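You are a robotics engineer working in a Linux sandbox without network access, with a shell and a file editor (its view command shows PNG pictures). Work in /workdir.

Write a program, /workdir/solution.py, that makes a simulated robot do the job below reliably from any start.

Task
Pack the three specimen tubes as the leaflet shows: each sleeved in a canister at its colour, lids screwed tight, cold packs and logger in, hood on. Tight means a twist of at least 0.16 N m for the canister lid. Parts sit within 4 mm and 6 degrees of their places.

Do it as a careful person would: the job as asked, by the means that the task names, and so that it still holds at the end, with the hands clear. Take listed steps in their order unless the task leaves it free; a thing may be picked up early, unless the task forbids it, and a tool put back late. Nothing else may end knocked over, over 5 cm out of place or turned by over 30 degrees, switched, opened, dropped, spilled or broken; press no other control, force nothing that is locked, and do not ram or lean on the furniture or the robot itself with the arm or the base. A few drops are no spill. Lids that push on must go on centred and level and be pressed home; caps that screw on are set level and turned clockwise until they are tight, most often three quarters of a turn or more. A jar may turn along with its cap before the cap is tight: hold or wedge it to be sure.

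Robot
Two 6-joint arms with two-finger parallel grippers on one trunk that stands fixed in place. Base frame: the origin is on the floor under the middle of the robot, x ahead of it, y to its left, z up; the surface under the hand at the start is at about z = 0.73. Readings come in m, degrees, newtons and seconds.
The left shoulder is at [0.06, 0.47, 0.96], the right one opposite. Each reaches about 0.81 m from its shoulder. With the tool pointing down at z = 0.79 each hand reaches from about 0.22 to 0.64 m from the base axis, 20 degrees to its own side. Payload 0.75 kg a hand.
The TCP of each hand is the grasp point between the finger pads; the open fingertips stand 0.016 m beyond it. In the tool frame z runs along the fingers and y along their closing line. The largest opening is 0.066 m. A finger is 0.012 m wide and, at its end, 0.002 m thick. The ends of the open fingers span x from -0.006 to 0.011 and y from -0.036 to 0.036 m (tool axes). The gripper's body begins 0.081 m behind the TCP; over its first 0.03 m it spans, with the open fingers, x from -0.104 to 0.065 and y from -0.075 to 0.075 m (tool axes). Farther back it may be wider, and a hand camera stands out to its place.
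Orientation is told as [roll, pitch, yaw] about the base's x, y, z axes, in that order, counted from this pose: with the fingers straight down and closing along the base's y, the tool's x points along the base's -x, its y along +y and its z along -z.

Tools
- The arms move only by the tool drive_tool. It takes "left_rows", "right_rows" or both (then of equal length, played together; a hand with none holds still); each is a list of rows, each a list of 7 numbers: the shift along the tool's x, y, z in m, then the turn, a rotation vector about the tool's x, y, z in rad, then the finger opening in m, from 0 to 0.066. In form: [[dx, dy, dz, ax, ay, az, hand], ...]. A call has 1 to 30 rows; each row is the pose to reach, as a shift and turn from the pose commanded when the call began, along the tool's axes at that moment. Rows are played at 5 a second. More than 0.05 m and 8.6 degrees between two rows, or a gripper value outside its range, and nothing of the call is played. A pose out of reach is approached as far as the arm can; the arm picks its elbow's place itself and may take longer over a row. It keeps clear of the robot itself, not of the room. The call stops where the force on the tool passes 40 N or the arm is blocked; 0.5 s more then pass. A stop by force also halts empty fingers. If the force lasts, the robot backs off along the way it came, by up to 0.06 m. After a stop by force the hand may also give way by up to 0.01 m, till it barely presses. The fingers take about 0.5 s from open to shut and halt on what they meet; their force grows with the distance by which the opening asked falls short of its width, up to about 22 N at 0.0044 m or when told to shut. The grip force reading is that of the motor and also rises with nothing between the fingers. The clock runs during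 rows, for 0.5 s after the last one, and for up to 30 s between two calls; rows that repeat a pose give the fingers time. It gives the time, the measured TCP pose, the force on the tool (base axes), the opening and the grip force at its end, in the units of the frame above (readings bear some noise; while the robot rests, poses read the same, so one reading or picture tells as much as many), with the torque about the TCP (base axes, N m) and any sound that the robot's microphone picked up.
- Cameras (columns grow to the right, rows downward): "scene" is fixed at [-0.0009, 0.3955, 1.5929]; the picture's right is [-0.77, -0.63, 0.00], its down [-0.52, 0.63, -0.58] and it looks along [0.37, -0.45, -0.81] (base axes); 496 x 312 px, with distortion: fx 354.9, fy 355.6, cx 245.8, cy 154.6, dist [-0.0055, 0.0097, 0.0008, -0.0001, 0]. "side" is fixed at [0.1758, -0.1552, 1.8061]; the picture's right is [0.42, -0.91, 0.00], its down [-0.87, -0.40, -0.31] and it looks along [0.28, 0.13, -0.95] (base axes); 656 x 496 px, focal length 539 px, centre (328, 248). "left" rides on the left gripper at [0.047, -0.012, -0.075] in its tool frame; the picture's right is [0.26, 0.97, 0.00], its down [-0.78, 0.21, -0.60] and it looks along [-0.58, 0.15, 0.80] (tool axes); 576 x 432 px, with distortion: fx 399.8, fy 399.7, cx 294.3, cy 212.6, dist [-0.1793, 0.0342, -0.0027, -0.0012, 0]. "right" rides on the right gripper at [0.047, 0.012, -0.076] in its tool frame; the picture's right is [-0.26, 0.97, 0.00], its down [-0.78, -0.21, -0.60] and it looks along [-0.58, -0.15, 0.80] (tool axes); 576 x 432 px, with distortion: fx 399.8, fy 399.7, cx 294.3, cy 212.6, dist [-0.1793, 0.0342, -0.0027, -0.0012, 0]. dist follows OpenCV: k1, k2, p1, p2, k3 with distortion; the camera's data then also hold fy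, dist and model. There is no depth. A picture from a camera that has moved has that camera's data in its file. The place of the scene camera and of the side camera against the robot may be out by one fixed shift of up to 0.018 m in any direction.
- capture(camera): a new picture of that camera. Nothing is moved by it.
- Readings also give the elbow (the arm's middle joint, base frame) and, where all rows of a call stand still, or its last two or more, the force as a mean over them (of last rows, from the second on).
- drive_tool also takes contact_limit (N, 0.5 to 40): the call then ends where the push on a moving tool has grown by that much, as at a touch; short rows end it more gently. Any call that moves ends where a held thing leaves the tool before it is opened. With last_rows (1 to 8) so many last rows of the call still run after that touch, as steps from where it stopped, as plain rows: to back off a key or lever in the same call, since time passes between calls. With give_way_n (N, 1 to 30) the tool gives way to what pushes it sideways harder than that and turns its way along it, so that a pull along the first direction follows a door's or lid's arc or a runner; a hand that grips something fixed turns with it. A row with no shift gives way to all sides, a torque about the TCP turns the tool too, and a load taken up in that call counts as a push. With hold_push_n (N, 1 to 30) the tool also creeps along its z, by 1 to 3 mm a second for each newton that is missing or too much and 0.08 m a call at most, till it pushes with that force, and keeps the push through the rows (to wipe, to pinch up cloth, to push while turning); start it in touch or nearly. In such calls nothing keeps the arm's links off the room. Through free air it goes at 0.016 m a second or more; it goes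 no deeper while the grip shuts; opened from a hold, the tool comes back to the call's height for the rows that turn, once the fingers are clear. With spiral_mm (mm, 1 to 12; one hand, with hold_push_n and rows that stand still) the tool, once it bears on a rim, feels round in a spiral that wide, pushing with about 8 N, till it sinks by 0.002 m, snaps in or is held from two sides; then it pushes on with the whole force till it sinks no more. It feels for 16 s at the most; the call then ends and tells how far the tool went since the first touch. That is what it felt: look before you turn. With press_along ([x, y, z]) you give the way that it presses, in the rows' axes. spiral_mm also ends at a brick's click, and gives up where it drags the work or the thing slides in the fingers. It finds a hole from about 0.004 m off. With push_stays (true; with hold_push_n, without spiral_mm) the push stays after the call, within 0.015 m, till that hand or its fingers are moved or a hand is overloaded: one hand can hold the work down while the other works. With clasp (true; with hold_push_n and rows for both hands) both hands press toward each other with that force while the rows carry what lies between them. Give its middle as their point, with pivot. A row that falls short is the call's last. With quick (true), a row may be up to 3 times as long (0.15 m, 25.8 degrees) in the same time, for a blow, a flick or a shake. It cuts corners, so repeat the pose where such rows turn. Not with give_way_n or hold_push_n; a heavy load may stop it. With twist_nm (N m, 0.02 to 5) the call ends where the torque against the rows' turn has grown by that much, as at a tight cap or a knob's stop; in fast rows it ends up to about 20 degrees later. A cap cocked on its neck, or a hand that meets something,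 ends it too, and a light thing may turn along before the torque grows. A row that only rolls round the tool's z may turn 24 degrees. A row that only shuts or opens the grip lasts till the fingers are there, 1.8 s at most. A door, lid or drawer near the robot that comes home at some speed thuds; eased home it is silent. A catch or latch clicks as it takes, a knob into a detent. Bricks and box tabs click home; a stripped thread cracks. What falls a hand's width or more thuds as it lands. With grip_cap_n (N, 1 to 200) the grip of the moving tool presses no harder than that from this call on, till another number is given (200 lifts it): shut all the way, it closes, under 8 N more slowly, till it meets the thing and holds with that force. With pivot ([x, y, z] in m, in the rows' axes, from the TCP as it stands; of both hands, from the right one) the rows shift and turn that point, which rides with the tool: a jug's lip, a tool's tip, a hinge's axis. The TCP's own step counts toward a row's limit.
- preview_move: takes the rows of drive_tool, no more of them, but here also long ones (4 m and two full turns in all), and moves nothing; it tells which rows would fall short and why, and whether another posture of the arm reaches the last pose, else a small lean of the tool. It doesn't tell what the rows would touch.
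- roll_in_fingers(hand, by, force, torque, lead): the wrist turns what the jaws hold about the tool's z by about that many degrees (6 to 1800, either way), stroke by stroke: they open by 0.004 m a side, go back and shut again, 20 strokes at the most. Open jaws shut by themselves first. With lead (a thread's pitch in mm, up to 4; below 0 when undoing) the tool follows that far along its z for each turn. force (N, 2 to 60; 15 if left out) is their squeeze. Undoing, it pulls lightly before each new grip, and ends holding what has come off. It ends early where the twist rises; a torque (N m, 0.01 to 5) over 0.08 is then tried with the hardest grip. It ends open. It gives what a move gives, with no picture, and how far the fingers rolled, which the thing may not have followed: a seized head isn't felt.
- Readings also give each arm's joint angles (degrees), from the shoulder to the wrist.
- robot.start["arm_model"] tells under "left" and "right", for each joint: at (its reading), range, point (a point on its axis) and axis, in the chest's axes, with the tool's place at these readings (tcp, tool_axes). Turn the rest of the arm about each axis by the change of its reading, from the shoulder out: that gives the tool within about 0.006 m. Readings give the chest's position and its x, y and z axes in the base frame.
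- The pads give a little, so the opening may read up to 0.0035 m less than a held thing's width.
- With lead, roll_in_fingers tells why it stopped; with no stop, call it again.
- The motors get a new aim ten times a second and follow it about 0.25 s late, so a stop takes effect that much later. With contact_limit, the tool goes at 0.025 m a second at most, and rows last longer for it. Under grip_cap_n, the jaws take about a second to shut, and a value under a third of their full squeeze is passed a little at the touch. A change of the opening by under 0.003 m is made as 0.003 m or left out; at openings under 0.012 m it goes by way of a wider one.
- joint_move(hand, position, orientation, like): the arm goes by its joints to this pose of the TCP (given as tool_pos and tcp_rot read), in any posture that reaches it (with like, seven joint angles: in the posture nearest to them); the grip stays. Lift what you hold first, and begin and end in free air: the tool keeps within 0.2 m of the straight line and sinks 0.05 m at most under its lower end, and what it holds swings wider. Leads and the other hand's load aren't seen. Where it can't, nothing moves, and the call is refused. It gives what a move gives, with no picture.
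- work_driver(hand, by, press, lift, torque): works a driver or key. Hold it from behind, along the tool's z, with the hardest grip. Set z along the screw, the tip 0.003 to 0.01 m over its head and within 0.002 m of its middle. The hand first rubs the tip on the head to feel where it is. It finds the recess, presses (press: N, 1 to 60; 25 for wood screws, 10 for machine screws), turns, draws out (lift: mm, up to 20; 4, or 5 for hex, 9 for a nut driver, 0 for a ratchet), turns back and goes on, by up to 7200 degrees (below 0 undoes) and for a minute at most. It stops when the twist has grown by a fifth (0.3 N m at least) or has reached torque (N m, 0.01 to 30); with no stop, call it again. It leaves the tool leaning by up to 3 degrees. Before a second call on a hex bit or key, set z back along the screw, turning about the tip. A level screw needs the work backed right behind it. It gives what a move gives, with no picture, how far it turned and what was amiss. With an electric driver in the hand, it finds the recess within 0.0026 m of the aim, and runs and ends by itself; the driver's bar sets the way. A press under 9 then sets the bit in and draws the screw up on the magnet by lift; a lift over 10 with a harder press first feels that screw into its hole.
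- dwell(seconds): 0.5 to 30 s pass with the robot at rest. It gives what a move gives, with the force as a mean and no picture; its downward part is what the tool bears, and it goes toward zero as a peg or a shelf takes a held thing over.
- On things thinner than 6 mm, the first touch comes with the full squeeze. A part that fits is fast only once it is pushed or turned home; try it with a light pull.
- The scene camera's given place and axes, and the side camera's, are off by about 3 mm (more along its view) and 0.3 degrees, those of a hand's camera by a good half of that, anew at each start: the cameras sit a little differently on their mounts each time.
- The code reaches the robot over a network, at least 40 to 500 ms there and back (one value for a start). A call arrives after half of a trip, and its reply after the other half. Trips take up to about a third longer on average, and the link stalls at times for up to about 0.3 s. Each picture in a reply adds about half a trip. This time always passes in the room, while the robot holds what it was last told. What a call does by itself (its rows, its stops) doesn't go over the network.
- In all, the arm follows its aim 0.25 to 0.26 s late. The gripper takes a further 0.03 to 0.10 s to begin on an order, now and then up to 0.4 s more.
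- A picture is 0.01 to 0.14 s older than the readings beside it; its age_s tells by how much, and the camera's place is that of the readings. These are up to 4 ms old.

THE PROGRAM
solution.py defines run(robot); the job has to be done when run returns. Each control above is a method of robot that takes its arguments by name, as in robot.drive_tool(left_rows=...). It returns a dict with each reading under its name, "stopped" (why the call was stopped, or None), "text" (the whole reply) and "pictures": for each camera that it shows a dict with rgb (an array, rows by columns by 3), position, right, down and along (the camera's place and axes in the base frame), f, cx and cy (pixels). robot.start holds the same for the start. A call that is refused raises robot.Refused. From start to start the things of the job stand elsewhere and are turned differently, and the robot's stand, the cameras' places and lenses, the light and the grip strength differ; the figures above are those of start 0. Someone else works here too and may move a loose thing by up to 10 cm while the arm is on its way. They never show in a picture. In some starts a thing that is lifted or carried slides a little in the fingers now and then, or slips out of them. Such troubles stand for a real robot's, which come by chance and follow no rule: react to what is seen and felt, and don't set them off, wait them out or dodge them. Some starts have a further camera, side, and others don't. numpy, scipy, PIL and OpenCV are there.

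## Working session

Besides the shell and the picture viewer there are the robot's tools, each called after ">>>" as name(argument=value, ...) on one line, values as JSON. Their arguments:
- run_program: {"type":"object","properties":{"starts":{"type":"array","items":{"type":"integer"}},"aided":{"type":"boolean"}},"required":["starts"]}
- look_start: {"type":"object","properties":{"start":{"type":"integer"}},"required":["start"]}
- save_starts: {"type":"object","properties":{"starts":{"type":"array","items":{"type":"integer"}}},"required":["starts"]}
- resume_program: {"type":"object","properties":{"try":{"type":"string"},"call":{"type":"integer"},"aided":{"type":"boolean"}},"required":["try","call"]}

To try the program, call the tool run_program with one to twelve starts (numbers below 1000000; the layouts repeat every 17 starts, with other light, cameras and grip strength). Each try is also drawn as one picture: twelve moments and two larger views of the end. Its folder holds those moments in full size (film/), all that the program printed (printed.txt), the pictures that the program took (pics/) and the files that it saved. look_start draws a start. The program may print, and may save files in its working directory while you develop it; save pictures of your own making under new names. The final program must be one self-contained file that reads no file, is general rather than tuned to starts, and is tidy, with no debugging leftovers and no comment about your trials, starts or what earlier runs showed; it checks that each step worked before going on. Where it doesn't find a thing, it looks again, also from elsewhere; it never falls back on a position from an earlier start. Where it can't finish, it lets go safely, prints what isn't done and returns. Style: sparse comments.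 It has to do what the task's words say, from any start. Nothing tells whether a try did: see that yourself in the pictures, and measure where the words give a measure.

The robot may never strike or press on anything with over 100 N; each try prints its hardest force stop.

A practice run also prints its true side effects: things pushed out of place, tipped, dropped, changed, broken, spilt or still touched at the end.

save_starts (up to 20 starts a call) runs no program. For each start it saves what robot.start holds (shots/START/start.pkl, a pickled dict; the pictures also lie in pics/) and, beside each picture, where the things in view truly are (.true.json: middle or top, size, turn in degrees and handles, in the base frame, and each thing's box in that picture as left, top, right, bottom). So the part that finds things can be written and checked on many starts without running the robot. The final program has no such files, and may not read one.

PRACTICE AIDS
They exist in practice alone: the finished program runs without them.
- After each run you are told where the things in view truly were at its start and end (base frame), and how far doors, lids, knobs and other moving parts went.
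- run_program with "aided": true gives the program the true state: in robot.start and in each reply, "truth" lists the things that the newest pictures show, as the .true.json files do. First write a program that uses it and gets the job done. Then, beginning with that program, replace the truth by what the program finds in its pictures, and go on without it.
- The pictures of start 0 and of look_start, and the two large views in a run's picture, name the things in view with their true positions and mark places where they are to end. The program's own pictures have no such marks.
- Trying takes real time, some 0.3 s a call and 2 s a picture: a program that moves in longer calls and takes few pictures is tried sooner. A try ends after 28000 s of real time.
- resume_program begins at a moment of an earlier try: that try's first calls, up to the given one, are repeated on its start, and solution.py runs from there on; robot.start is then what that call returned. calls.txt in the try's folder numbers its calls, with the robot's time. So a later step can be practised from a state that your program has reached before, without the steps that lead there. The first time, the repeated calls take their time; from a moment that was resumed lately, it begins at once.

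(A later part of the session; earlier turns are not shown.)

View /workdir/v/o0.png

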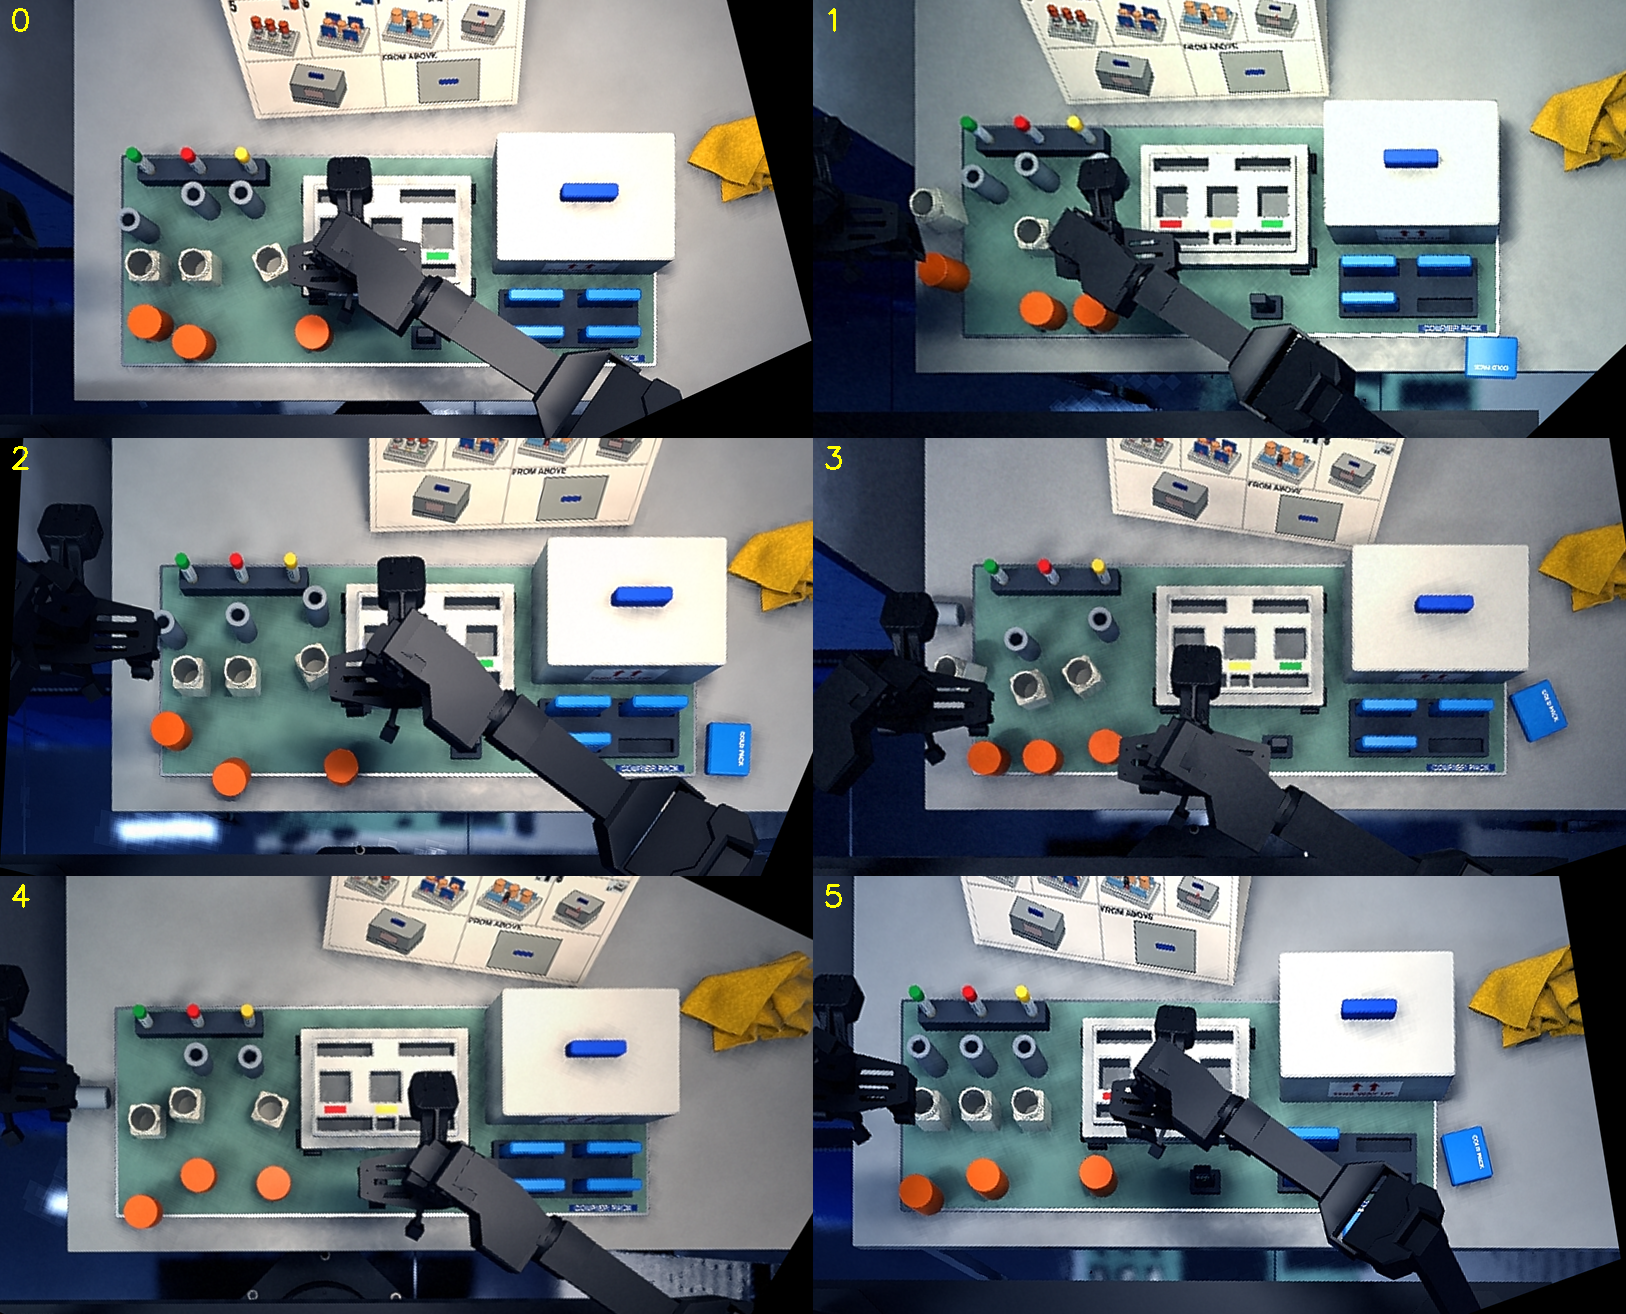

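View /workdir/v/o1.png

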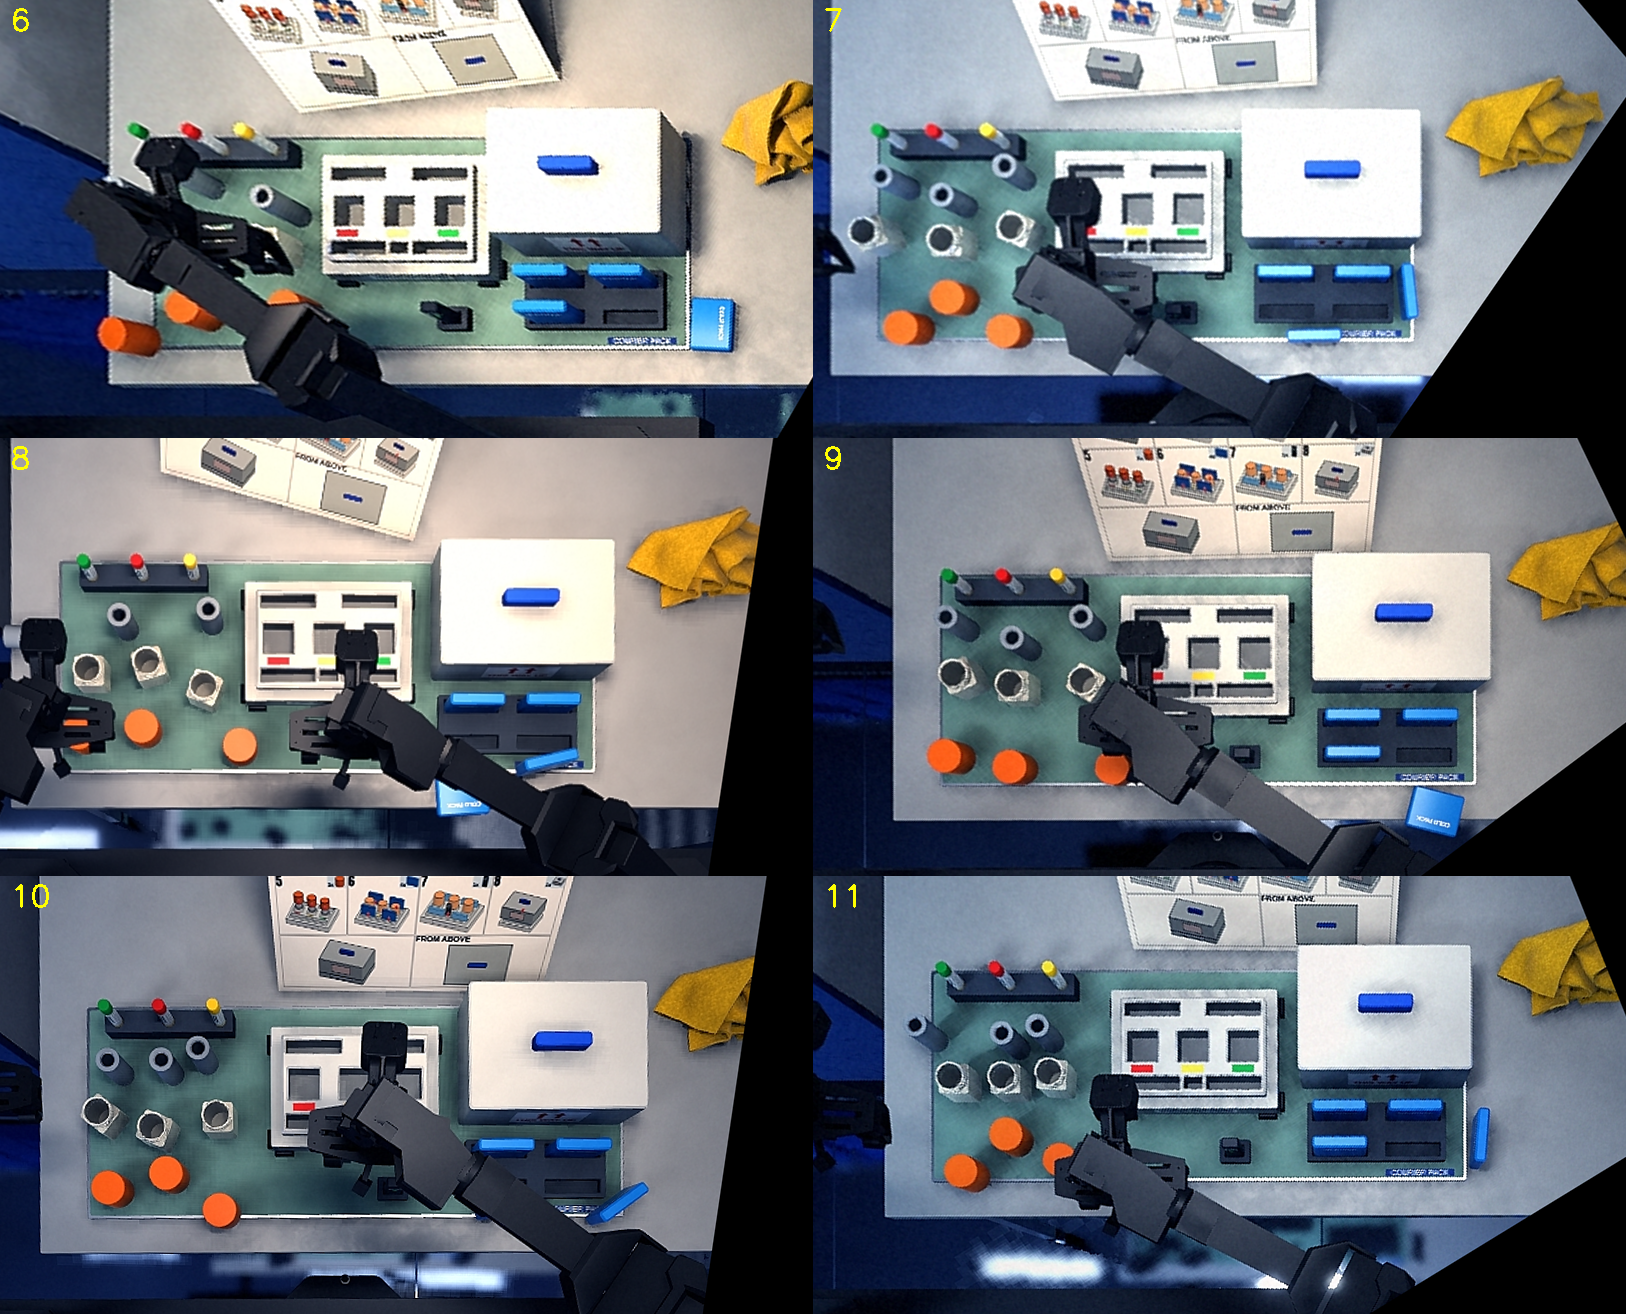

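View /workdir/v/o2.png

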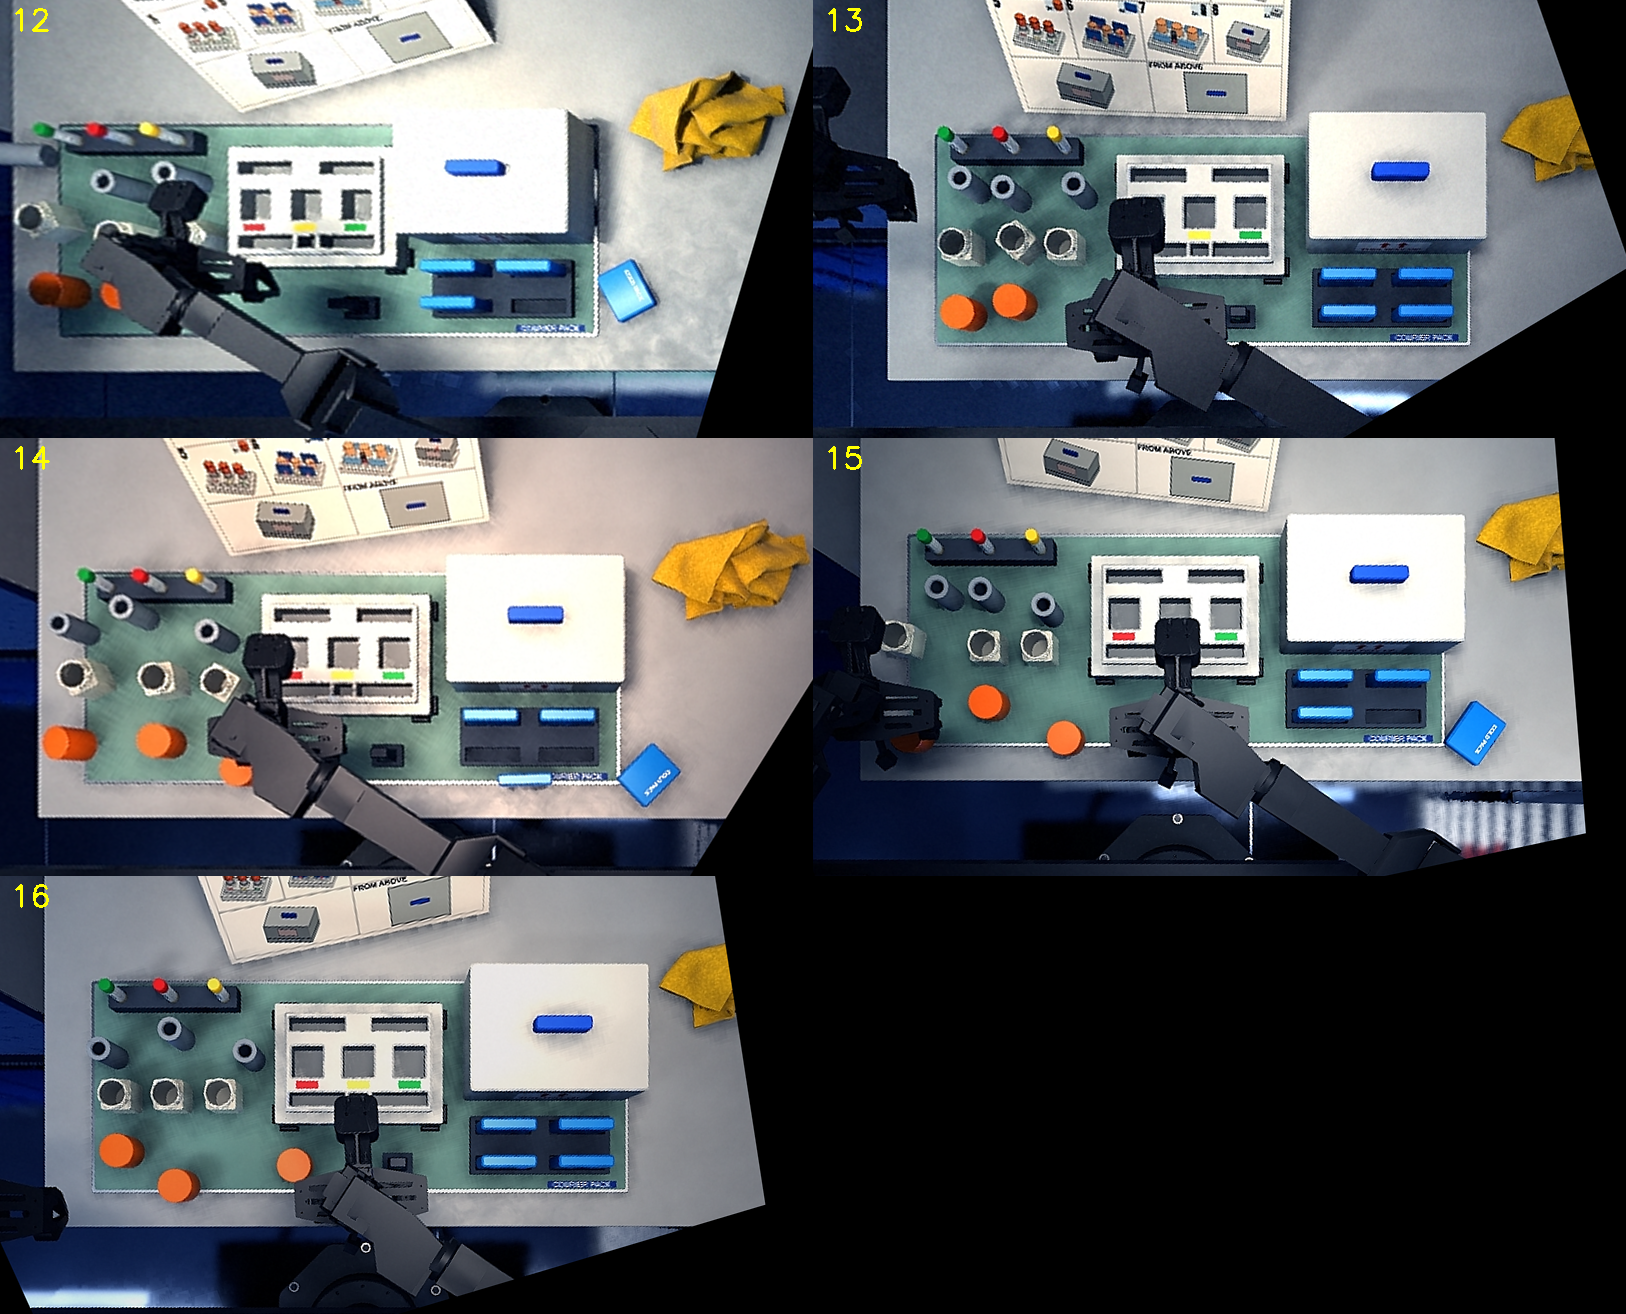

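```bash
cd /workdir; cat > solution.py <<'E'
import numpy as np, pickle, time
def run(robot):
    log=[]
    def do(name,**k):
        t=time.time()
        try: r=getattr(robot,name)(**k)
        except robot.Refused as e:
            print(name,k,'REFUSED',e); return None
        log.append((name,k,r))
        h=k.get('hand') or ('left' if 'left_rows' in k else 'right')
        print(name,{a:b for a,b in k.items() if 'rows' not in a},'->',r.get('clock'),r.get(h+'_tool_pos'),r.get(h+'_tcp_rot'),r.get(h+'_wrist_force'),r.get('stopped'),list(r.get('pictures',{})),round(time.time()-t,1))
        return r
    print(robot.start.keys()); print([a for a in dir(robot)])
    r=do('joint_move',hand='left',position=[0.30,0.45,1.0],orientation=[0,0,0]); print(r['text'])
    r=do('drive_tool',right_rows=[[0,-0.01*i,0,0,0,0,0.066] for i in range(1,6)]); print(r['text']); print(r.keys())
    r=do('preview_move',right_rows=[[-0.5,0,0,0,0,0,0.066]]); print(r['text'])
    for p,o in [([0.50,-0.08,0.92],[0,0,0]),([0.50,-0.08,0.86],[0,0,0]),([0.45,-0.08,0.95],[0,20,0]),([0.55,-0.05,1.0],[0,-25,0]),([0.52,0.06,1.0],[0,-25,0]),([0.35,-0.35,0.92],[0,0,0]),([0.35,-0.35,0.92],[0,0,90]),([0.31,-0.13,0.88],[0,0,90]),([0.5,-0.36,0.98],[0,0,0]),([0.3,-0.45,1.0],[0,0,0])]:
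        do('joint_move',hand='right',position=p,orientation=o)
        r=do('capture',camera='right')
    print(r['text'])
    do('capture',camera='side');do('capture',camera='scene')
    for p,o in [([0.45,0.22,0.95],[0,0,0]),([0.405,0.22,0.85],[0,0,0]),([0.506,0.216,0.86],[0,0,0]),([0.56,0.22,0.87],[0,0,0]),([0.32,0.3,0.85],[0,0,0]),([0.50,-0.08,0.92],[0,0,0]),([0.50,-0.08,0.86],[0,0,-90]),([0.3,0.45,1.0],[0,0,0])]:
        do('joint_move',hand='left',position=p,orientation=o)
        do('capture',camera='left')
    r=do('dwell',seconds=1); print(r['text'])
    pickle.dump(log,open('log.pkl','wb'))
E
```

```text
(no output)
```

>>> run_program(starts=[0], aided=true)

```text
start 0: the program ran to its end; ended at 41 s after 42 calls; force stops 0; side effects: none; picture: runs/002_start0/film.png
truly, at the start (base frame, m): square canister middle [0.405, 0.3, 0.771], turned -90.0 degrees; absorbent sleeve middle [0.468, 0.313, 0.776], turned -30.0 degrees; red capped specimen tube middle [0.56, 0.22, 0.786], turned -90.0 degrees; square canister middle [0.405, 0.22, 0.771], turned -90.0 degrees; absorbent sleeve middle [0.506, 0.216, 0.776], turned 169.0 degrees; yellow capped specimen tube middle [0.56, 0.14, 0.786], turned -90.0 degrees; square canister middle [0.41, 0.106, 0.771], turned 117.0 degrees; absorbent sleeve middle [0.508, 0.145, 0.776], turned -124.0 degrees; green capped specimen tube middle [0.56, 0.3, 0.786], turned -90.0 degrees; slim cold pack middle [0.302, -0.413, 0.775], turned -90.0 degrees; slim cold pack middle [0.302, -0.297, 0.775], turned -90.0 degrees; slim cold pack middle [0.358, -0.413, 0.775], turned -90.0 degrees; slim cold pack middle [0.358, -0.297, 0.775], turned -90.0 degrees; temperature logger middle [0.3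, -0.13, 0.776], turned -90.0 degrees; shipper hood middle [0.495, -0.365, 0.801], turned -90.0 degrees; canister lid middle [0.32, 0.3, 0.763], turned -90.0 degrees
truly, at the end (base frame, m): square canister middle [0.405, 0.3, 0.771], turned -90.0 degrees; absorbent sleeve middle [0.468, 0.313, 0.776], turned -30.0 degrees; red capped specimen tube middle [0.56, 0.22, 0.786], turned -90.0 degrees; square canister middle [0.405, 0.22, 0.771], turned -90.0 degrees; absorbent sleeve middle [0.506, 0.216, 0.776], turned 169.0 degrees; yellow capped specimen tube middle [0.56, 0.14, 0.786], turned -90.0 degrees; square canister middle [0.41, 0.106, 0.771], turned 117.0 degrees; absorbent sleeve middle [0.508, 0.145, 0.776], turned -124.0 degrees; green capped specimen tube middle [0.56, 0.3, 0.786], turned -90.0 degrees; slim cold pack middle [0.302, -0.413, 0.775], turned -90.0 degrees; slim cold pack middle [0.302, -0.297, 0.775], turned -90.0 degrees; slim cold pack middle [0.358, -0.413, 0.775], turned -90.0 degrees; slim cold pack middle [0.358, -0.297, 0.775], turned -90.0 degrees; temperature logger middle [0.3, -0.13, 0.776], turned -90.0 degrees; shipper hood middle [0.495, -0.365, 0.801], turned -90.0 degrees; canister lid middle [0.32, 0.3, 0.763], turned -90.0 degrees
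 -0.9] None [] 1.6
capture {'camera': 'left'} -> None None None None None ['left'] 1.5
joint_move {'hand': 'left', 'position': [0.405, 0.22, 0.85], 'orientation': [0, 0, 0]} -> 27.5 [0.4047, 0.2218, 0.8483] [0.2, 0.4, -0.1] [0.1, -0.2, 2.8] None [] 1.6
capture {'camera': 'left'} -> None None None None None ['left'] 1.5
joint_move {'hand': 'left', 'position': [0.506, 0.216, 0.86], 'orientation': [0, 0, 0]} -> 29.6 [0.5018, 0.2187, 0.8523] [0.4, 1.0, 0.2] [-5.5, 3.6, 0.8] None [] 2.2
capture {'camera': 'left'} -> None None None None None ['left'] 1.7
joint_move {'hand': 'left', 'position': [0.56, 0.22, 0.87], 'orientation': [0, 0, 0]} -> 31.5 [0.5562, 0.2217, 0.8615] [0.3, 1.0, 0.2] [-8.7, 3.5, 0.3] None [] 1.6
capture {'camera': 'left'} -> None None None None None ['left'] 1.4
joint_move {'hand': 'left', 'position': [0.32, 0.3, 0.85], 'orientation': [0, 0, 0]} -> 34.6 [0.3184, 0.303, 0.8435] [0.7, 1.3, -0.1] [3.7, -2.6, -1.3] None [] 2.8
capture {'camera': 'left'} -> None None None None None ['left'] 1.6
joint_move {'hand': 'left', 'position': [0.5, -0.08, 0.92], 'orientation': [0, 0, 0]} REFUSED it found no way there; nothing moved
capture {'camera': 'left'} -> None None None None None ['left'] 1.4
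joint_move {'hand': 'left', 'position': [0.5, -0.08, 0.86], 'orientation': [0, 0, -90]} REFUSED it found no way there; nothing moved
capture {'camera': 'left'} -> None None None None None ['left'] 1.4
joint_move {'hand': 'left', 'position': [0.3, 0.45, 1.0], 'orientation': [0, 0, 0]} -> 38.6 [0.2975, 0.449, 0.9923] [-0.1, 1.5, 0.0] [0.3, -0.2, -2.7] None [] 1.7
capture {'camera': 'left'} -> None None None None None ['left'] 1.3
dwell {'seconds': 1} -> 41.0 [0.2993, -0.4498, 0.9957] [-0.1, 1.1, -0.1] [1.5, 0.4, 0.5] None [] 1.8
clock: 41.0
left_tool_pos: [0.2976, 0.4495, 0.9931]
left_tcp_rot: [-0.1, 1.5, 0.0]
left_wrist_force: [1.4, -0.5, -1.9]
left_mean force: [1.07, -0.45, -2.08]
left_moment: [-0.03, -0.05, 0.01]
left_width: 0.066
left_grip_force: 0.1
left_joint angles: [4.7, -20.3, 0.0, 123.6, 0.2, 78.2, 4.6]
left_elbow: [0.012, 0.474, 1.2617]
right_tool_pos: [0.2993, -0.4498, 0.9957]
right_tcp_rot: [-0.1, 1.1, -0.1]
right_wrist_force: [1.5, 0.4, 0.5]
right_mean force: [1.71, 0.28, 0.24]
right_moment: [-0.06, 0.01, -0.03]
right_width: 0.066
right_grip_force: 0.1
right_joint angles: [4.8, -20.4, 0.0, 123.2, 0.0, 78.4, 4.8]
right_elbow: [0.0118, -0.4741, 1.2619]
chest position: [0.0, -0.0001, 0.96]
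chest axes: [[1.0, 0.0, 0.0], [0.0, 1.0, 0.0], [0.0, 0.0, 1.0]]
```

```bash
cd /workdir; ls -R runs/002_start0 | head -90; cut -c1-400 runs/002_start0/printed.txt | head -130; head -20 runs/002_start0/calls.txt | cut -c1-200
```

```text
runs/002_start0:
calls.txt
film
film.png
log.pkl
pics
printed.txt
solution.py

runs/002_start0/film:
00_0s.png
01_6s.png
02_12s.png
03_12s.png
04_18s.png
05_23s.png
06_23s.png
07_30s.png
08_35s.png
09_35s.png
10_41s.png
11_41s.png

runs/002_start0/pics:
000_left.json
000_left.png
000_right.json
000_right.png
000_scene.json
000_scene.png
000_side.json
000_side.png
005_right.json
005_right.png
008_right.json
008_right.png
010_right.json
010_right.png
012_right.json
012_right.png
014_right.json
014_right.png
017_right.json
017_right.png
019_right.json
019_right.png
021_right.json
021_right.png
024_right.json
024_right.png
026_right.json
026_right.png
027_side.json
027_side.png
029_scene.json
029_scene.png
031_left.json
031_left.png
033_left.json
033_left.png
036_left.json
036_left.png
038_left.json
038_left.png
040_left.json
040_left.png
043_left.json
043_left.png
045_left.json
045_left.png
047_left.json
047_left.png
dict_keys(['stopped', 'text', 'clock', 'left_tool_pos', 'left_tcp_rot', 'left_wrist_force', 'left_moment', 'left_width', 'left_grip_force', 'left_joint angles', 'left_elbow', 'right_tool_pos', 'right_tcp_rot', 'right_wrist_force', 'right_moment', 'right_width', 'right_grip_force', 'right_joint angles', 'right_elbow', 'chest position', 'chest axes', 'truth', 'pictures', 'arm_model'])
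['Refused', '__class__', '__delattr__', '__dict__', '__dir__', '__doc__', '__eq__', '__firstlineno__', '__format__', '__ge__', '__getattr__', '__getattribute__', '__getstate__', '__gt__', '__hash__', '__init__', '__init_subclass__', '__le__', '__lt__', '__module__', '__ne__', '__new__', '__reduce__', '__reduce_ex__', '__repr__', '__setattr__', '__sizeof__', '__static_attributes__', '__str__', '__s
joint_move {'hand': 'left', 'position': [0.3, 0.45, 1.0], 'orientation': [0, 0, 0]} -> 1.5 [0.2998, 0.4492, 0.9959] [-0.1, 0.9, 0.0] [3.9, -1.3, 1.4] None [] 1.2
clock: 1.5
left_tool_pos: [0.2998, 0.4492, 0.9959]
left_tcp_rot: [-0.1, 0.9, 0.0]
left_wrist_force: [3.9, -1.3, 1.4]
left_moment: [0.03, 0.11, 0.02]
left_width: 0.066
left_grip_force: 0.0
left_joint angles: [4.8, -20.4, 0.0, 123.1, 0.2, 78.1, 4.7]
left_elbow: [0.0118, 0.474, 1.2619]
right_tool_pos: [0.3468, -0.0599, 0.9612]
right_tcp_rot: [-0.8, 0.5, 0.3]
right_wrist_force: [2.0, 2.5, 1.2]
right_moment: [-0.05, 0.07, 0.02]
right_width: 0.066
right_grip_force: 0.0
right_joint angles: [55.0, 30.8, 0.0, 64.1, 0.0, 86.0, 54.7]
right_elbow: [0.177, -0.3022, 1.1872]
chest position: [0.0, -0.0001, 0.96]
chest axes: [[1.0, 0.0, 0.0], [0.0, 1.0, 0.0], [0.0, 0.0, 1.0]]
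drive_tool {} -> 3.3 [0.3476, -0.1093, 0.9567] [-1.4, 1.1, 0.3] [5.3, 5.9, 1.1] None [] 1.4
clock: 3.3
left_tool_pos: [0.2992, 0.4492, 0.9958]
left_tcp_rot: [-0.1, 0.8, -0.1]
left_wrist_force: [3.5, -1.3, 0.9]
left_moment: [0.0, 0.1, 0.05]
left_width: 0.066
left_grip_force: 0.0
left_joint angles: [4.8, -20.5, 0.0, 123.3, 0.2, 78.1, 4.7]
left_elbow: [0.0108, 0.4739, 1.262]
right_tool_pos: [0.3476, -0.1093, 0.9567]
right_tcp_rot: [-1.4, 1.1, 0.3]
right_wrist_force: [5.3, 5.9, 1.1]
right_moment: [-0.13, 0.03, 0.0]
right_width: 0.066
right_grip_force: 0.2
right_joint angles: [51.4, 23.2, 0.0, 77.6, 0.0, 81.1, 51.1]
right_elbow: [0.168, -0.3351, 1.212]
right joints allow a turn about the tool's z of: [120.0, -220.0]
chest position: [0.0, -0.0001, 0.96]
chest axes: [[1.0, 0.0, 0.0], [0.0, 1.0, 0.0], [0.0, 0.0, 1.0]]
dict_keys(['stopped', 'text', 'clock', 'left_tool_pos', 'left_tcp_rot', 'left_wrist_force', 'left_moment', 'left_width', 'left_grip_force', 'left_joint angles', 'left_elbow', 'right_tool_pos', 'right_tcp_rot', 'right_wrist_force', 'right_moment', 'right_width', 'right_grip_force', 'right_joint angles', 'right_elbow', "right joints allow a turn about the tool's z of", 'chest position', 'chest axes'
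preview_move {} -> None None None None None [] 0.3
right hand would fall short: row 1 (row 1: the arm is stretched; short by 0.35 m and 0.0 degrees; no clear posture reaches the last pose from here)
joint_move {'hand': 'right', 'position': [0.5, -0.08, 0.92], 'orientation': [0, 0, 0]} REFUSED it found no way there; nothing moved
capture {'camera': 'right'} -> None None None None None ['right'] 1.2
joint_move {'hand': 'right', 'position': [0.5, -0.08, 0.86], 'orientation': [0, 0, 0]} -> 6.4 [0.4974, -0.0821, 0.8512] [-0.8, 0.8, -0.2] [-9.4, -8.5, 0.1] None [] 1.5
capture {'camera': 'right'} -> None None None None None ['right'] 1.4
joint_move {'hand': 'right', 'position': [0.45, -0.08, 0.95], 'orientation': [0, 20, 0]} REFUSED it found no way there; nothing moved
capture {'camera': 'right'} -> None None None None None ['right'] 0.8
joint_move {'hand': 'right', 'position': [0.55, -0.05, 1.0], 'orientation': [0, -25, 0]} REFUSED it found no way there; nothing moved
capture {'camera': 'right'} -> None None None None None ['right'] 0.9
joint_move {'hand': 'right', 'position': [0.52, 0.06, 1.0], 'orientation': [0, -25, 0]} REFUSED it found no way there; nothing moved
capture {'camera': 'right'} -> None None None None None ['right'] 1.0
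joint_move {'hand': 'right', 'position': [0.35, -0.35, 0.92], 'orientation': [0, 0, 0]} -> 12.3 [0.3486, -0.3499, 0.9136] [-0.5, 1.2, -0.1] [4.6, 2.1, -0.4] None [] 2.3
capture {'camera': 'right'} -> None None None None None ['right'] 1.6
joint_move {'hand': 'right', 'position': [0.35, -0.35, 0.92], 'orientation': [0, 0, 90]} -> 15.0 [0.3487, -0.3506, 0.9138] [1.0, 0.6, 89.6] [2.1, 1.4, -0.7] None [] 1.6
capture {'camera': 'right'} -> None None None None None ['right'] 1.5
joint_move {'hand': 'right', 'position': [0.31, -0.13, 0.88], 'orientation': [0, 0, 90]} -> 17.1 [0.3061, -0.1353, 0.874] [0.7, 1.3, 90.2] [-2.9, -3.6, -0.2] None [] 1.3
capture {'camera': 'right'} -> None None None None None ['right'] 1.3
joint_move {'hand': 'right', 'position': [0.5, -0.36, 0.98], 'orientation': [0, 0, 0]} -> 19.5 [0.4969, -0.3617, 0.9625] [-0.6, 2.0, 0.2] [-0.9, -0.2, -3.0] None [] 1.6
capture {'camera': 'right'} -> None None None None None ['right'] 1.1
joint_move {'hand': 'right', 'position': [0.3, -0.45, 1.0], 'orientation': [0, 0, 0]} -> 21.9 [0.3005, -0.4499, 0.9965] [-0.2, 1.1, 0.0] [3.7, 0.8, 1.9] None [] 1.3
capture {'camera': 'right'} -> None None None None None ['right'] 1.2
taken
capture {'camera': 'side'} -> None None None None None ['side'] 1.1
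capture {'camera': 'scene'} -> None None None None None ['scene'] 1.1
joint_move {'hand': 'left', 'position': [0.45, 0.22, 0.95], 'orientation': [0, 0, 0]} -> 25.4 [0.4457, 0.2228, 0.9436] [0.6, 1.1, -0.3] [-4.4, 2.5, -0.9] None [] 1.6
capture {'camera': 'left'} -> None None None None None ['left'] 1.5
joint_move {'hand': 'left', 'position': [0.405, 0.22, 0.85], 'orientation': [0, 0, 0]} -> 27.5 [0.4047, 0.2218, 0.8483] [0.2, 0.4, -0.1] [0.1, -0.2, 2.8] None [] 1.6
capture {'camera': 'left'} -> None None None None None ['left'] 1.5
joint_move {'hand': 'left', 'position': [0.506, 0.216, 0.86], 'orientation': [0, 0, 0]} -> 29.6 [0.5018, 0.2187, 0.8523] [0.4, 1.0, 0.2] [-5.5, 3.6, 0.8] None [] 2.2
capture {'camera': 'left'} -> None None None None None ['left'] 1.7
joint_move {'hand': 'left', 'position': [0.56, 0.22, 0.87], 'orientation': [0, 0, 0]} -> 31.5 [0.5562, 0.2217, 0.8615] [0.3, 1.0, 0.2] [-8.7, 3.5, 0.3] None [] 1.6
capture {'camera': 'left'} -> None None None None None ['left'] 1.4
joint_move {'hand': 'left', 'position': [0.32, 0.3, 0.85], 'orientation': [0, 0, 0]} -> 34.6 [0.3184, 0.303, 0.8435] [0.7, 1.3, -0.1] [3.7, -2.6, -1.3] None [] 2.8
capture {'camera': 'left'} -> None None None None None ['left'] 1.6
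joint_move {'hand': 'left', 'position': [0.5, -0.08, 0.92], 'orientation': [0, 0, 0]} REFUSED it found no way there; nothing moved
capture {'camera': 'left'} -> None None None None None ['left'] 1.4
joint_move {'hand': 'left', 'position': [0.5, -0.08, 0.86], 'orientation': [0, 0, -90]} REFUSED it found no way there; nothing moved
capture {'camera': 'left'} -> None None None None None ['left'] 1.4
joint_move {'hand': 'left', 'position': [0.3, 0.45, 1.0], 'orientation': [0, 0, 0]} -> 38.6 [0.2975, 0.449, 0.9923] [-0.1, 1.5, 0.0] [0.3, -0.2, -2.7] None [] 1.7
capture {'camera': 'left'} -> None None None None None ['left'] 1.3
dwell {'seconds': 1} -> 41.0 [0.2993, -0.4498, 0.9957] [-0.1, 1.1, -0.1] [1.5, 0.4, 0.5] None [] 1.8
clock: 41.0
left_tool_pos: [0.2976, 0.4495, 0.9931]
left_tcp_rot: [-0.1, 1.5, 0.0]
left_wrist_force: [1.4, -0.5, -1.9]
left_mean force: [1.07, -0.45, -2.08]
left_moment: [-0.03, -0.05, 0.01]
left_width: 0.066
left_grip_force: 0.1
left_joint angles: [4.7, -20.3, 0.0, 123.6, 0.2, 78.2, 4.6]
left_elbow: [0.012, 0.474, 1.2617]
right_tool_pos: [0.2993, -0.4498, 0.9957]
right_tcp_rot: [-0.1, 1.1, -0.1]
right_wrist_force: [1.5, 0.4, 0.5]
right_mean force: [1.71, 0.28, 0.24]
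right_moment: [-0.06, 0.01, -0.03]
right_width: 0.066
right_grip_force: 0.1
right_joint angles: [4.8, -20.4, 0.0, 123.2, 0.0, 78.4, 4.8]
right_elbow: [0.0118, -0.4741, 1.2619]
chest position: [0.0, -0.0001, 0.96]
chest axes: [[1.0, 0.0, 0.0], [0.0, 1.0, 0.0], [0.0, 0.0, 1.0]]
1 1.5 s joint_move
2 3.3 s drive_tool
3 3.6 s preview_move
4 4.3 s capture
5 6.4 s joint_move
6 6.8 s capture
7 7.6 s capture
8 8.5 s capture
9 9.3 s capture
10 12.3 s joint_move
11 12.6 s capture
12 15.0 s joint_move
13 15.3 s capture
14 17.1 s joint_move
15 17.6 s capture
16 19.5 s joint_move
17 19.9 s capture
18 21.9 s joint_move
19 22.3 s capture
20 22.9 s capture
```

```bash
cd /workdir; cat > mont.py <<'E'
import sys,cv2,numpy as np
out=sys.argv[1]; n=int(sys.argv[2]); s=float(sys.argv[3]); ims=[]
for f in sys.argv[4:]:
    im=cv2.imread(f); im=cv2.resize(im,(int(576*s),int(432*s)),interpolation=cv2.INTER_AREA if s<1 else cv2.INTER_CUBIC)
    cv2.putText(im,f.split('/')[-1][:-4],(5,16),0,0.5,(0,255,255),1); ims.append(im)
while len(ims)%n: ims.append(ims[0]*0)
cv2.imwrite(out,np.vstack([np.hstack(ims[i:i+n]) for i in range(0,len(ims),n)]))
E
P=runs/002_start0/pics; python3 mont.py v/a.png 3 1 $P/{008,017,019,021,024,031,033,036,038}_*.png
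```

```text
(no output)
```

View /workdir/v/a.png

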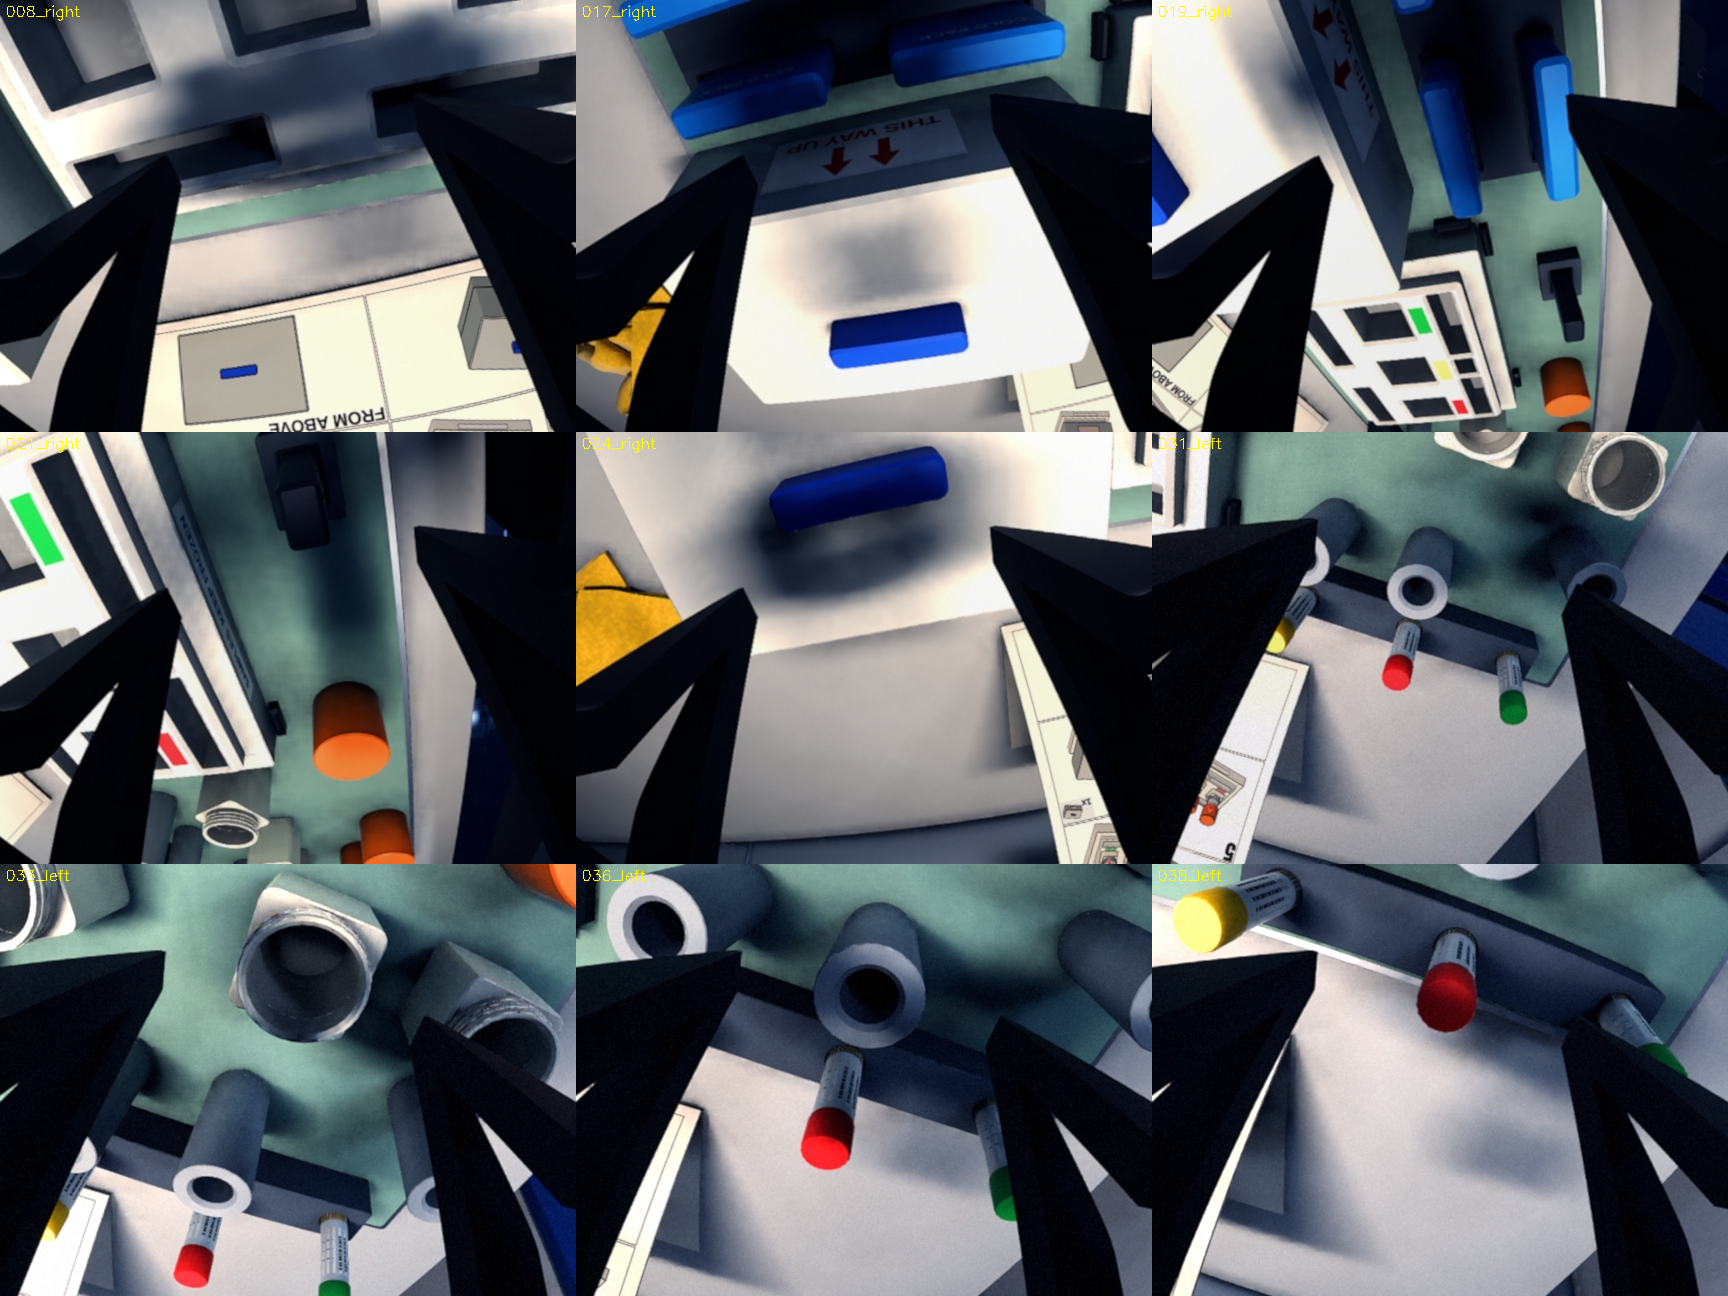

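```bash
cd /workdir; cat > dev.py <<'E'
import json,glob,pickle,cv2,numpy as np
np.set_printoptions(precision=4,suppress=True,linewidth=170)
def proj(d,p):
    q=np.asarray(p,float)-d['position']; z=q@np.array(d['along']); x=q@np.array(d['right'])/z; y=q@np.array(d['down'])/z
    k1,k2,p1,p2,k3=d.get('dist',np.zeros(5)); r=x*x+y*y; g=1+k1*r+k2*r*r
    return np.stack([d['cx']+d['f']*(x*g+2*p1*x*y+p2*(r+2*x*x)), d['cy']+d.get('fy',d['f'])*(y*g+p1*(r+2*y*y)+2*p2*x*y)],-1)
def ortho(d,z,x0,x1,y0,y1,res):
    X,Y=np.meshgrid(np.arange(x1,x0,-res),np.arange(y1,y0,-res),indexing='ij')
    uv=proj(d,np.stack([X,Y,np.full_like(X,z)],-1)).astype('f4')
    return cv2.remap(d['rgb'][...,::-1].copy(),uv[...,0],uv[...,1],cv2.INTER_CUBIC)
def start(s): return pickle.load(open(f'shots/{s}/start.pkl','rb'))
def truth(s):
    T={}
    for f in glob.glob(f'shots/{s}/pics/*.true.json'):
        for t in json.load(open(f))['things']: T[(t['name'],tuple(t['centre']))]=t
    return list(T.values())
def off(s):
    c=[t for t in truth(s) if 'logger' in t['name']][0]['centre']; return np.array([c[0]-0.3,c[1]+0.13,0])
def pic(f):
    d={k:(np.array(v) if isinstance(v,list) else v) for k,v in json.load(open(f[:-4]+'.json')).items()}; d['rgb']=cv2.imread(f)[...,::-1].copy(); return d
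E
python3 - <<'E'
from dev import *
for s in range(17): print(s,off(s)[:2],end='; ')
P='runs/002_start0/pics/'
d=pic(P+'027_side.png')
im=ortho(d,0.775,0.22,0.64,-0.52,0.36,0.0005)
for x in np.arange(0.25,0.64,0.05): v=int((0.64-x)/0.0005); cv2.line(im,(0,v),(20,v),(0,0,255)); cv2.putText(im,'%.2f'%x,(22,v),0,0.5,(0,0,255))
for y in np.arange(-0.5,0.36,0.05): v=int((0.36-y)/0.0005); cv2.line(im,(v,0),(v,20),(0,0,255)); cv2.putText(im,'%.2f'%y,(v,32),0,0.5,(0,0,255))
cv2.imwrite('v/a.png',im)
a=cv2.imread('shots/0/pics/000_right.png'); cv2.imwrite('v/b.png',cv2.resize(a[::-1,::-1],None,fx=2.5,fy=2.5,interpolation=cv2.INTER_CUBIC))
E
```

```text
0 [0. 0.]; 1 [ 0.05 -0.05]; 2 [ 0.05 -0.05]; 3 [ 0.05 -0.05]; 4 [0.05 0.  ]; 5 [0.05 0.05]; 6 [ 0.05 -0.05]; 7 [0.05 0.1 ]; 8 [0.05 0.1 ]; 9 [0.05 0.  ]; 10 [0.05 0.05]; 11 [0.1 0. ]; 12 [0.05 0.1 ]; 13 [0.05 0.  ]; 14 [0.05 0.05]; 15 [0.1  0.05]; 16 [0.1  0.05]; 
```

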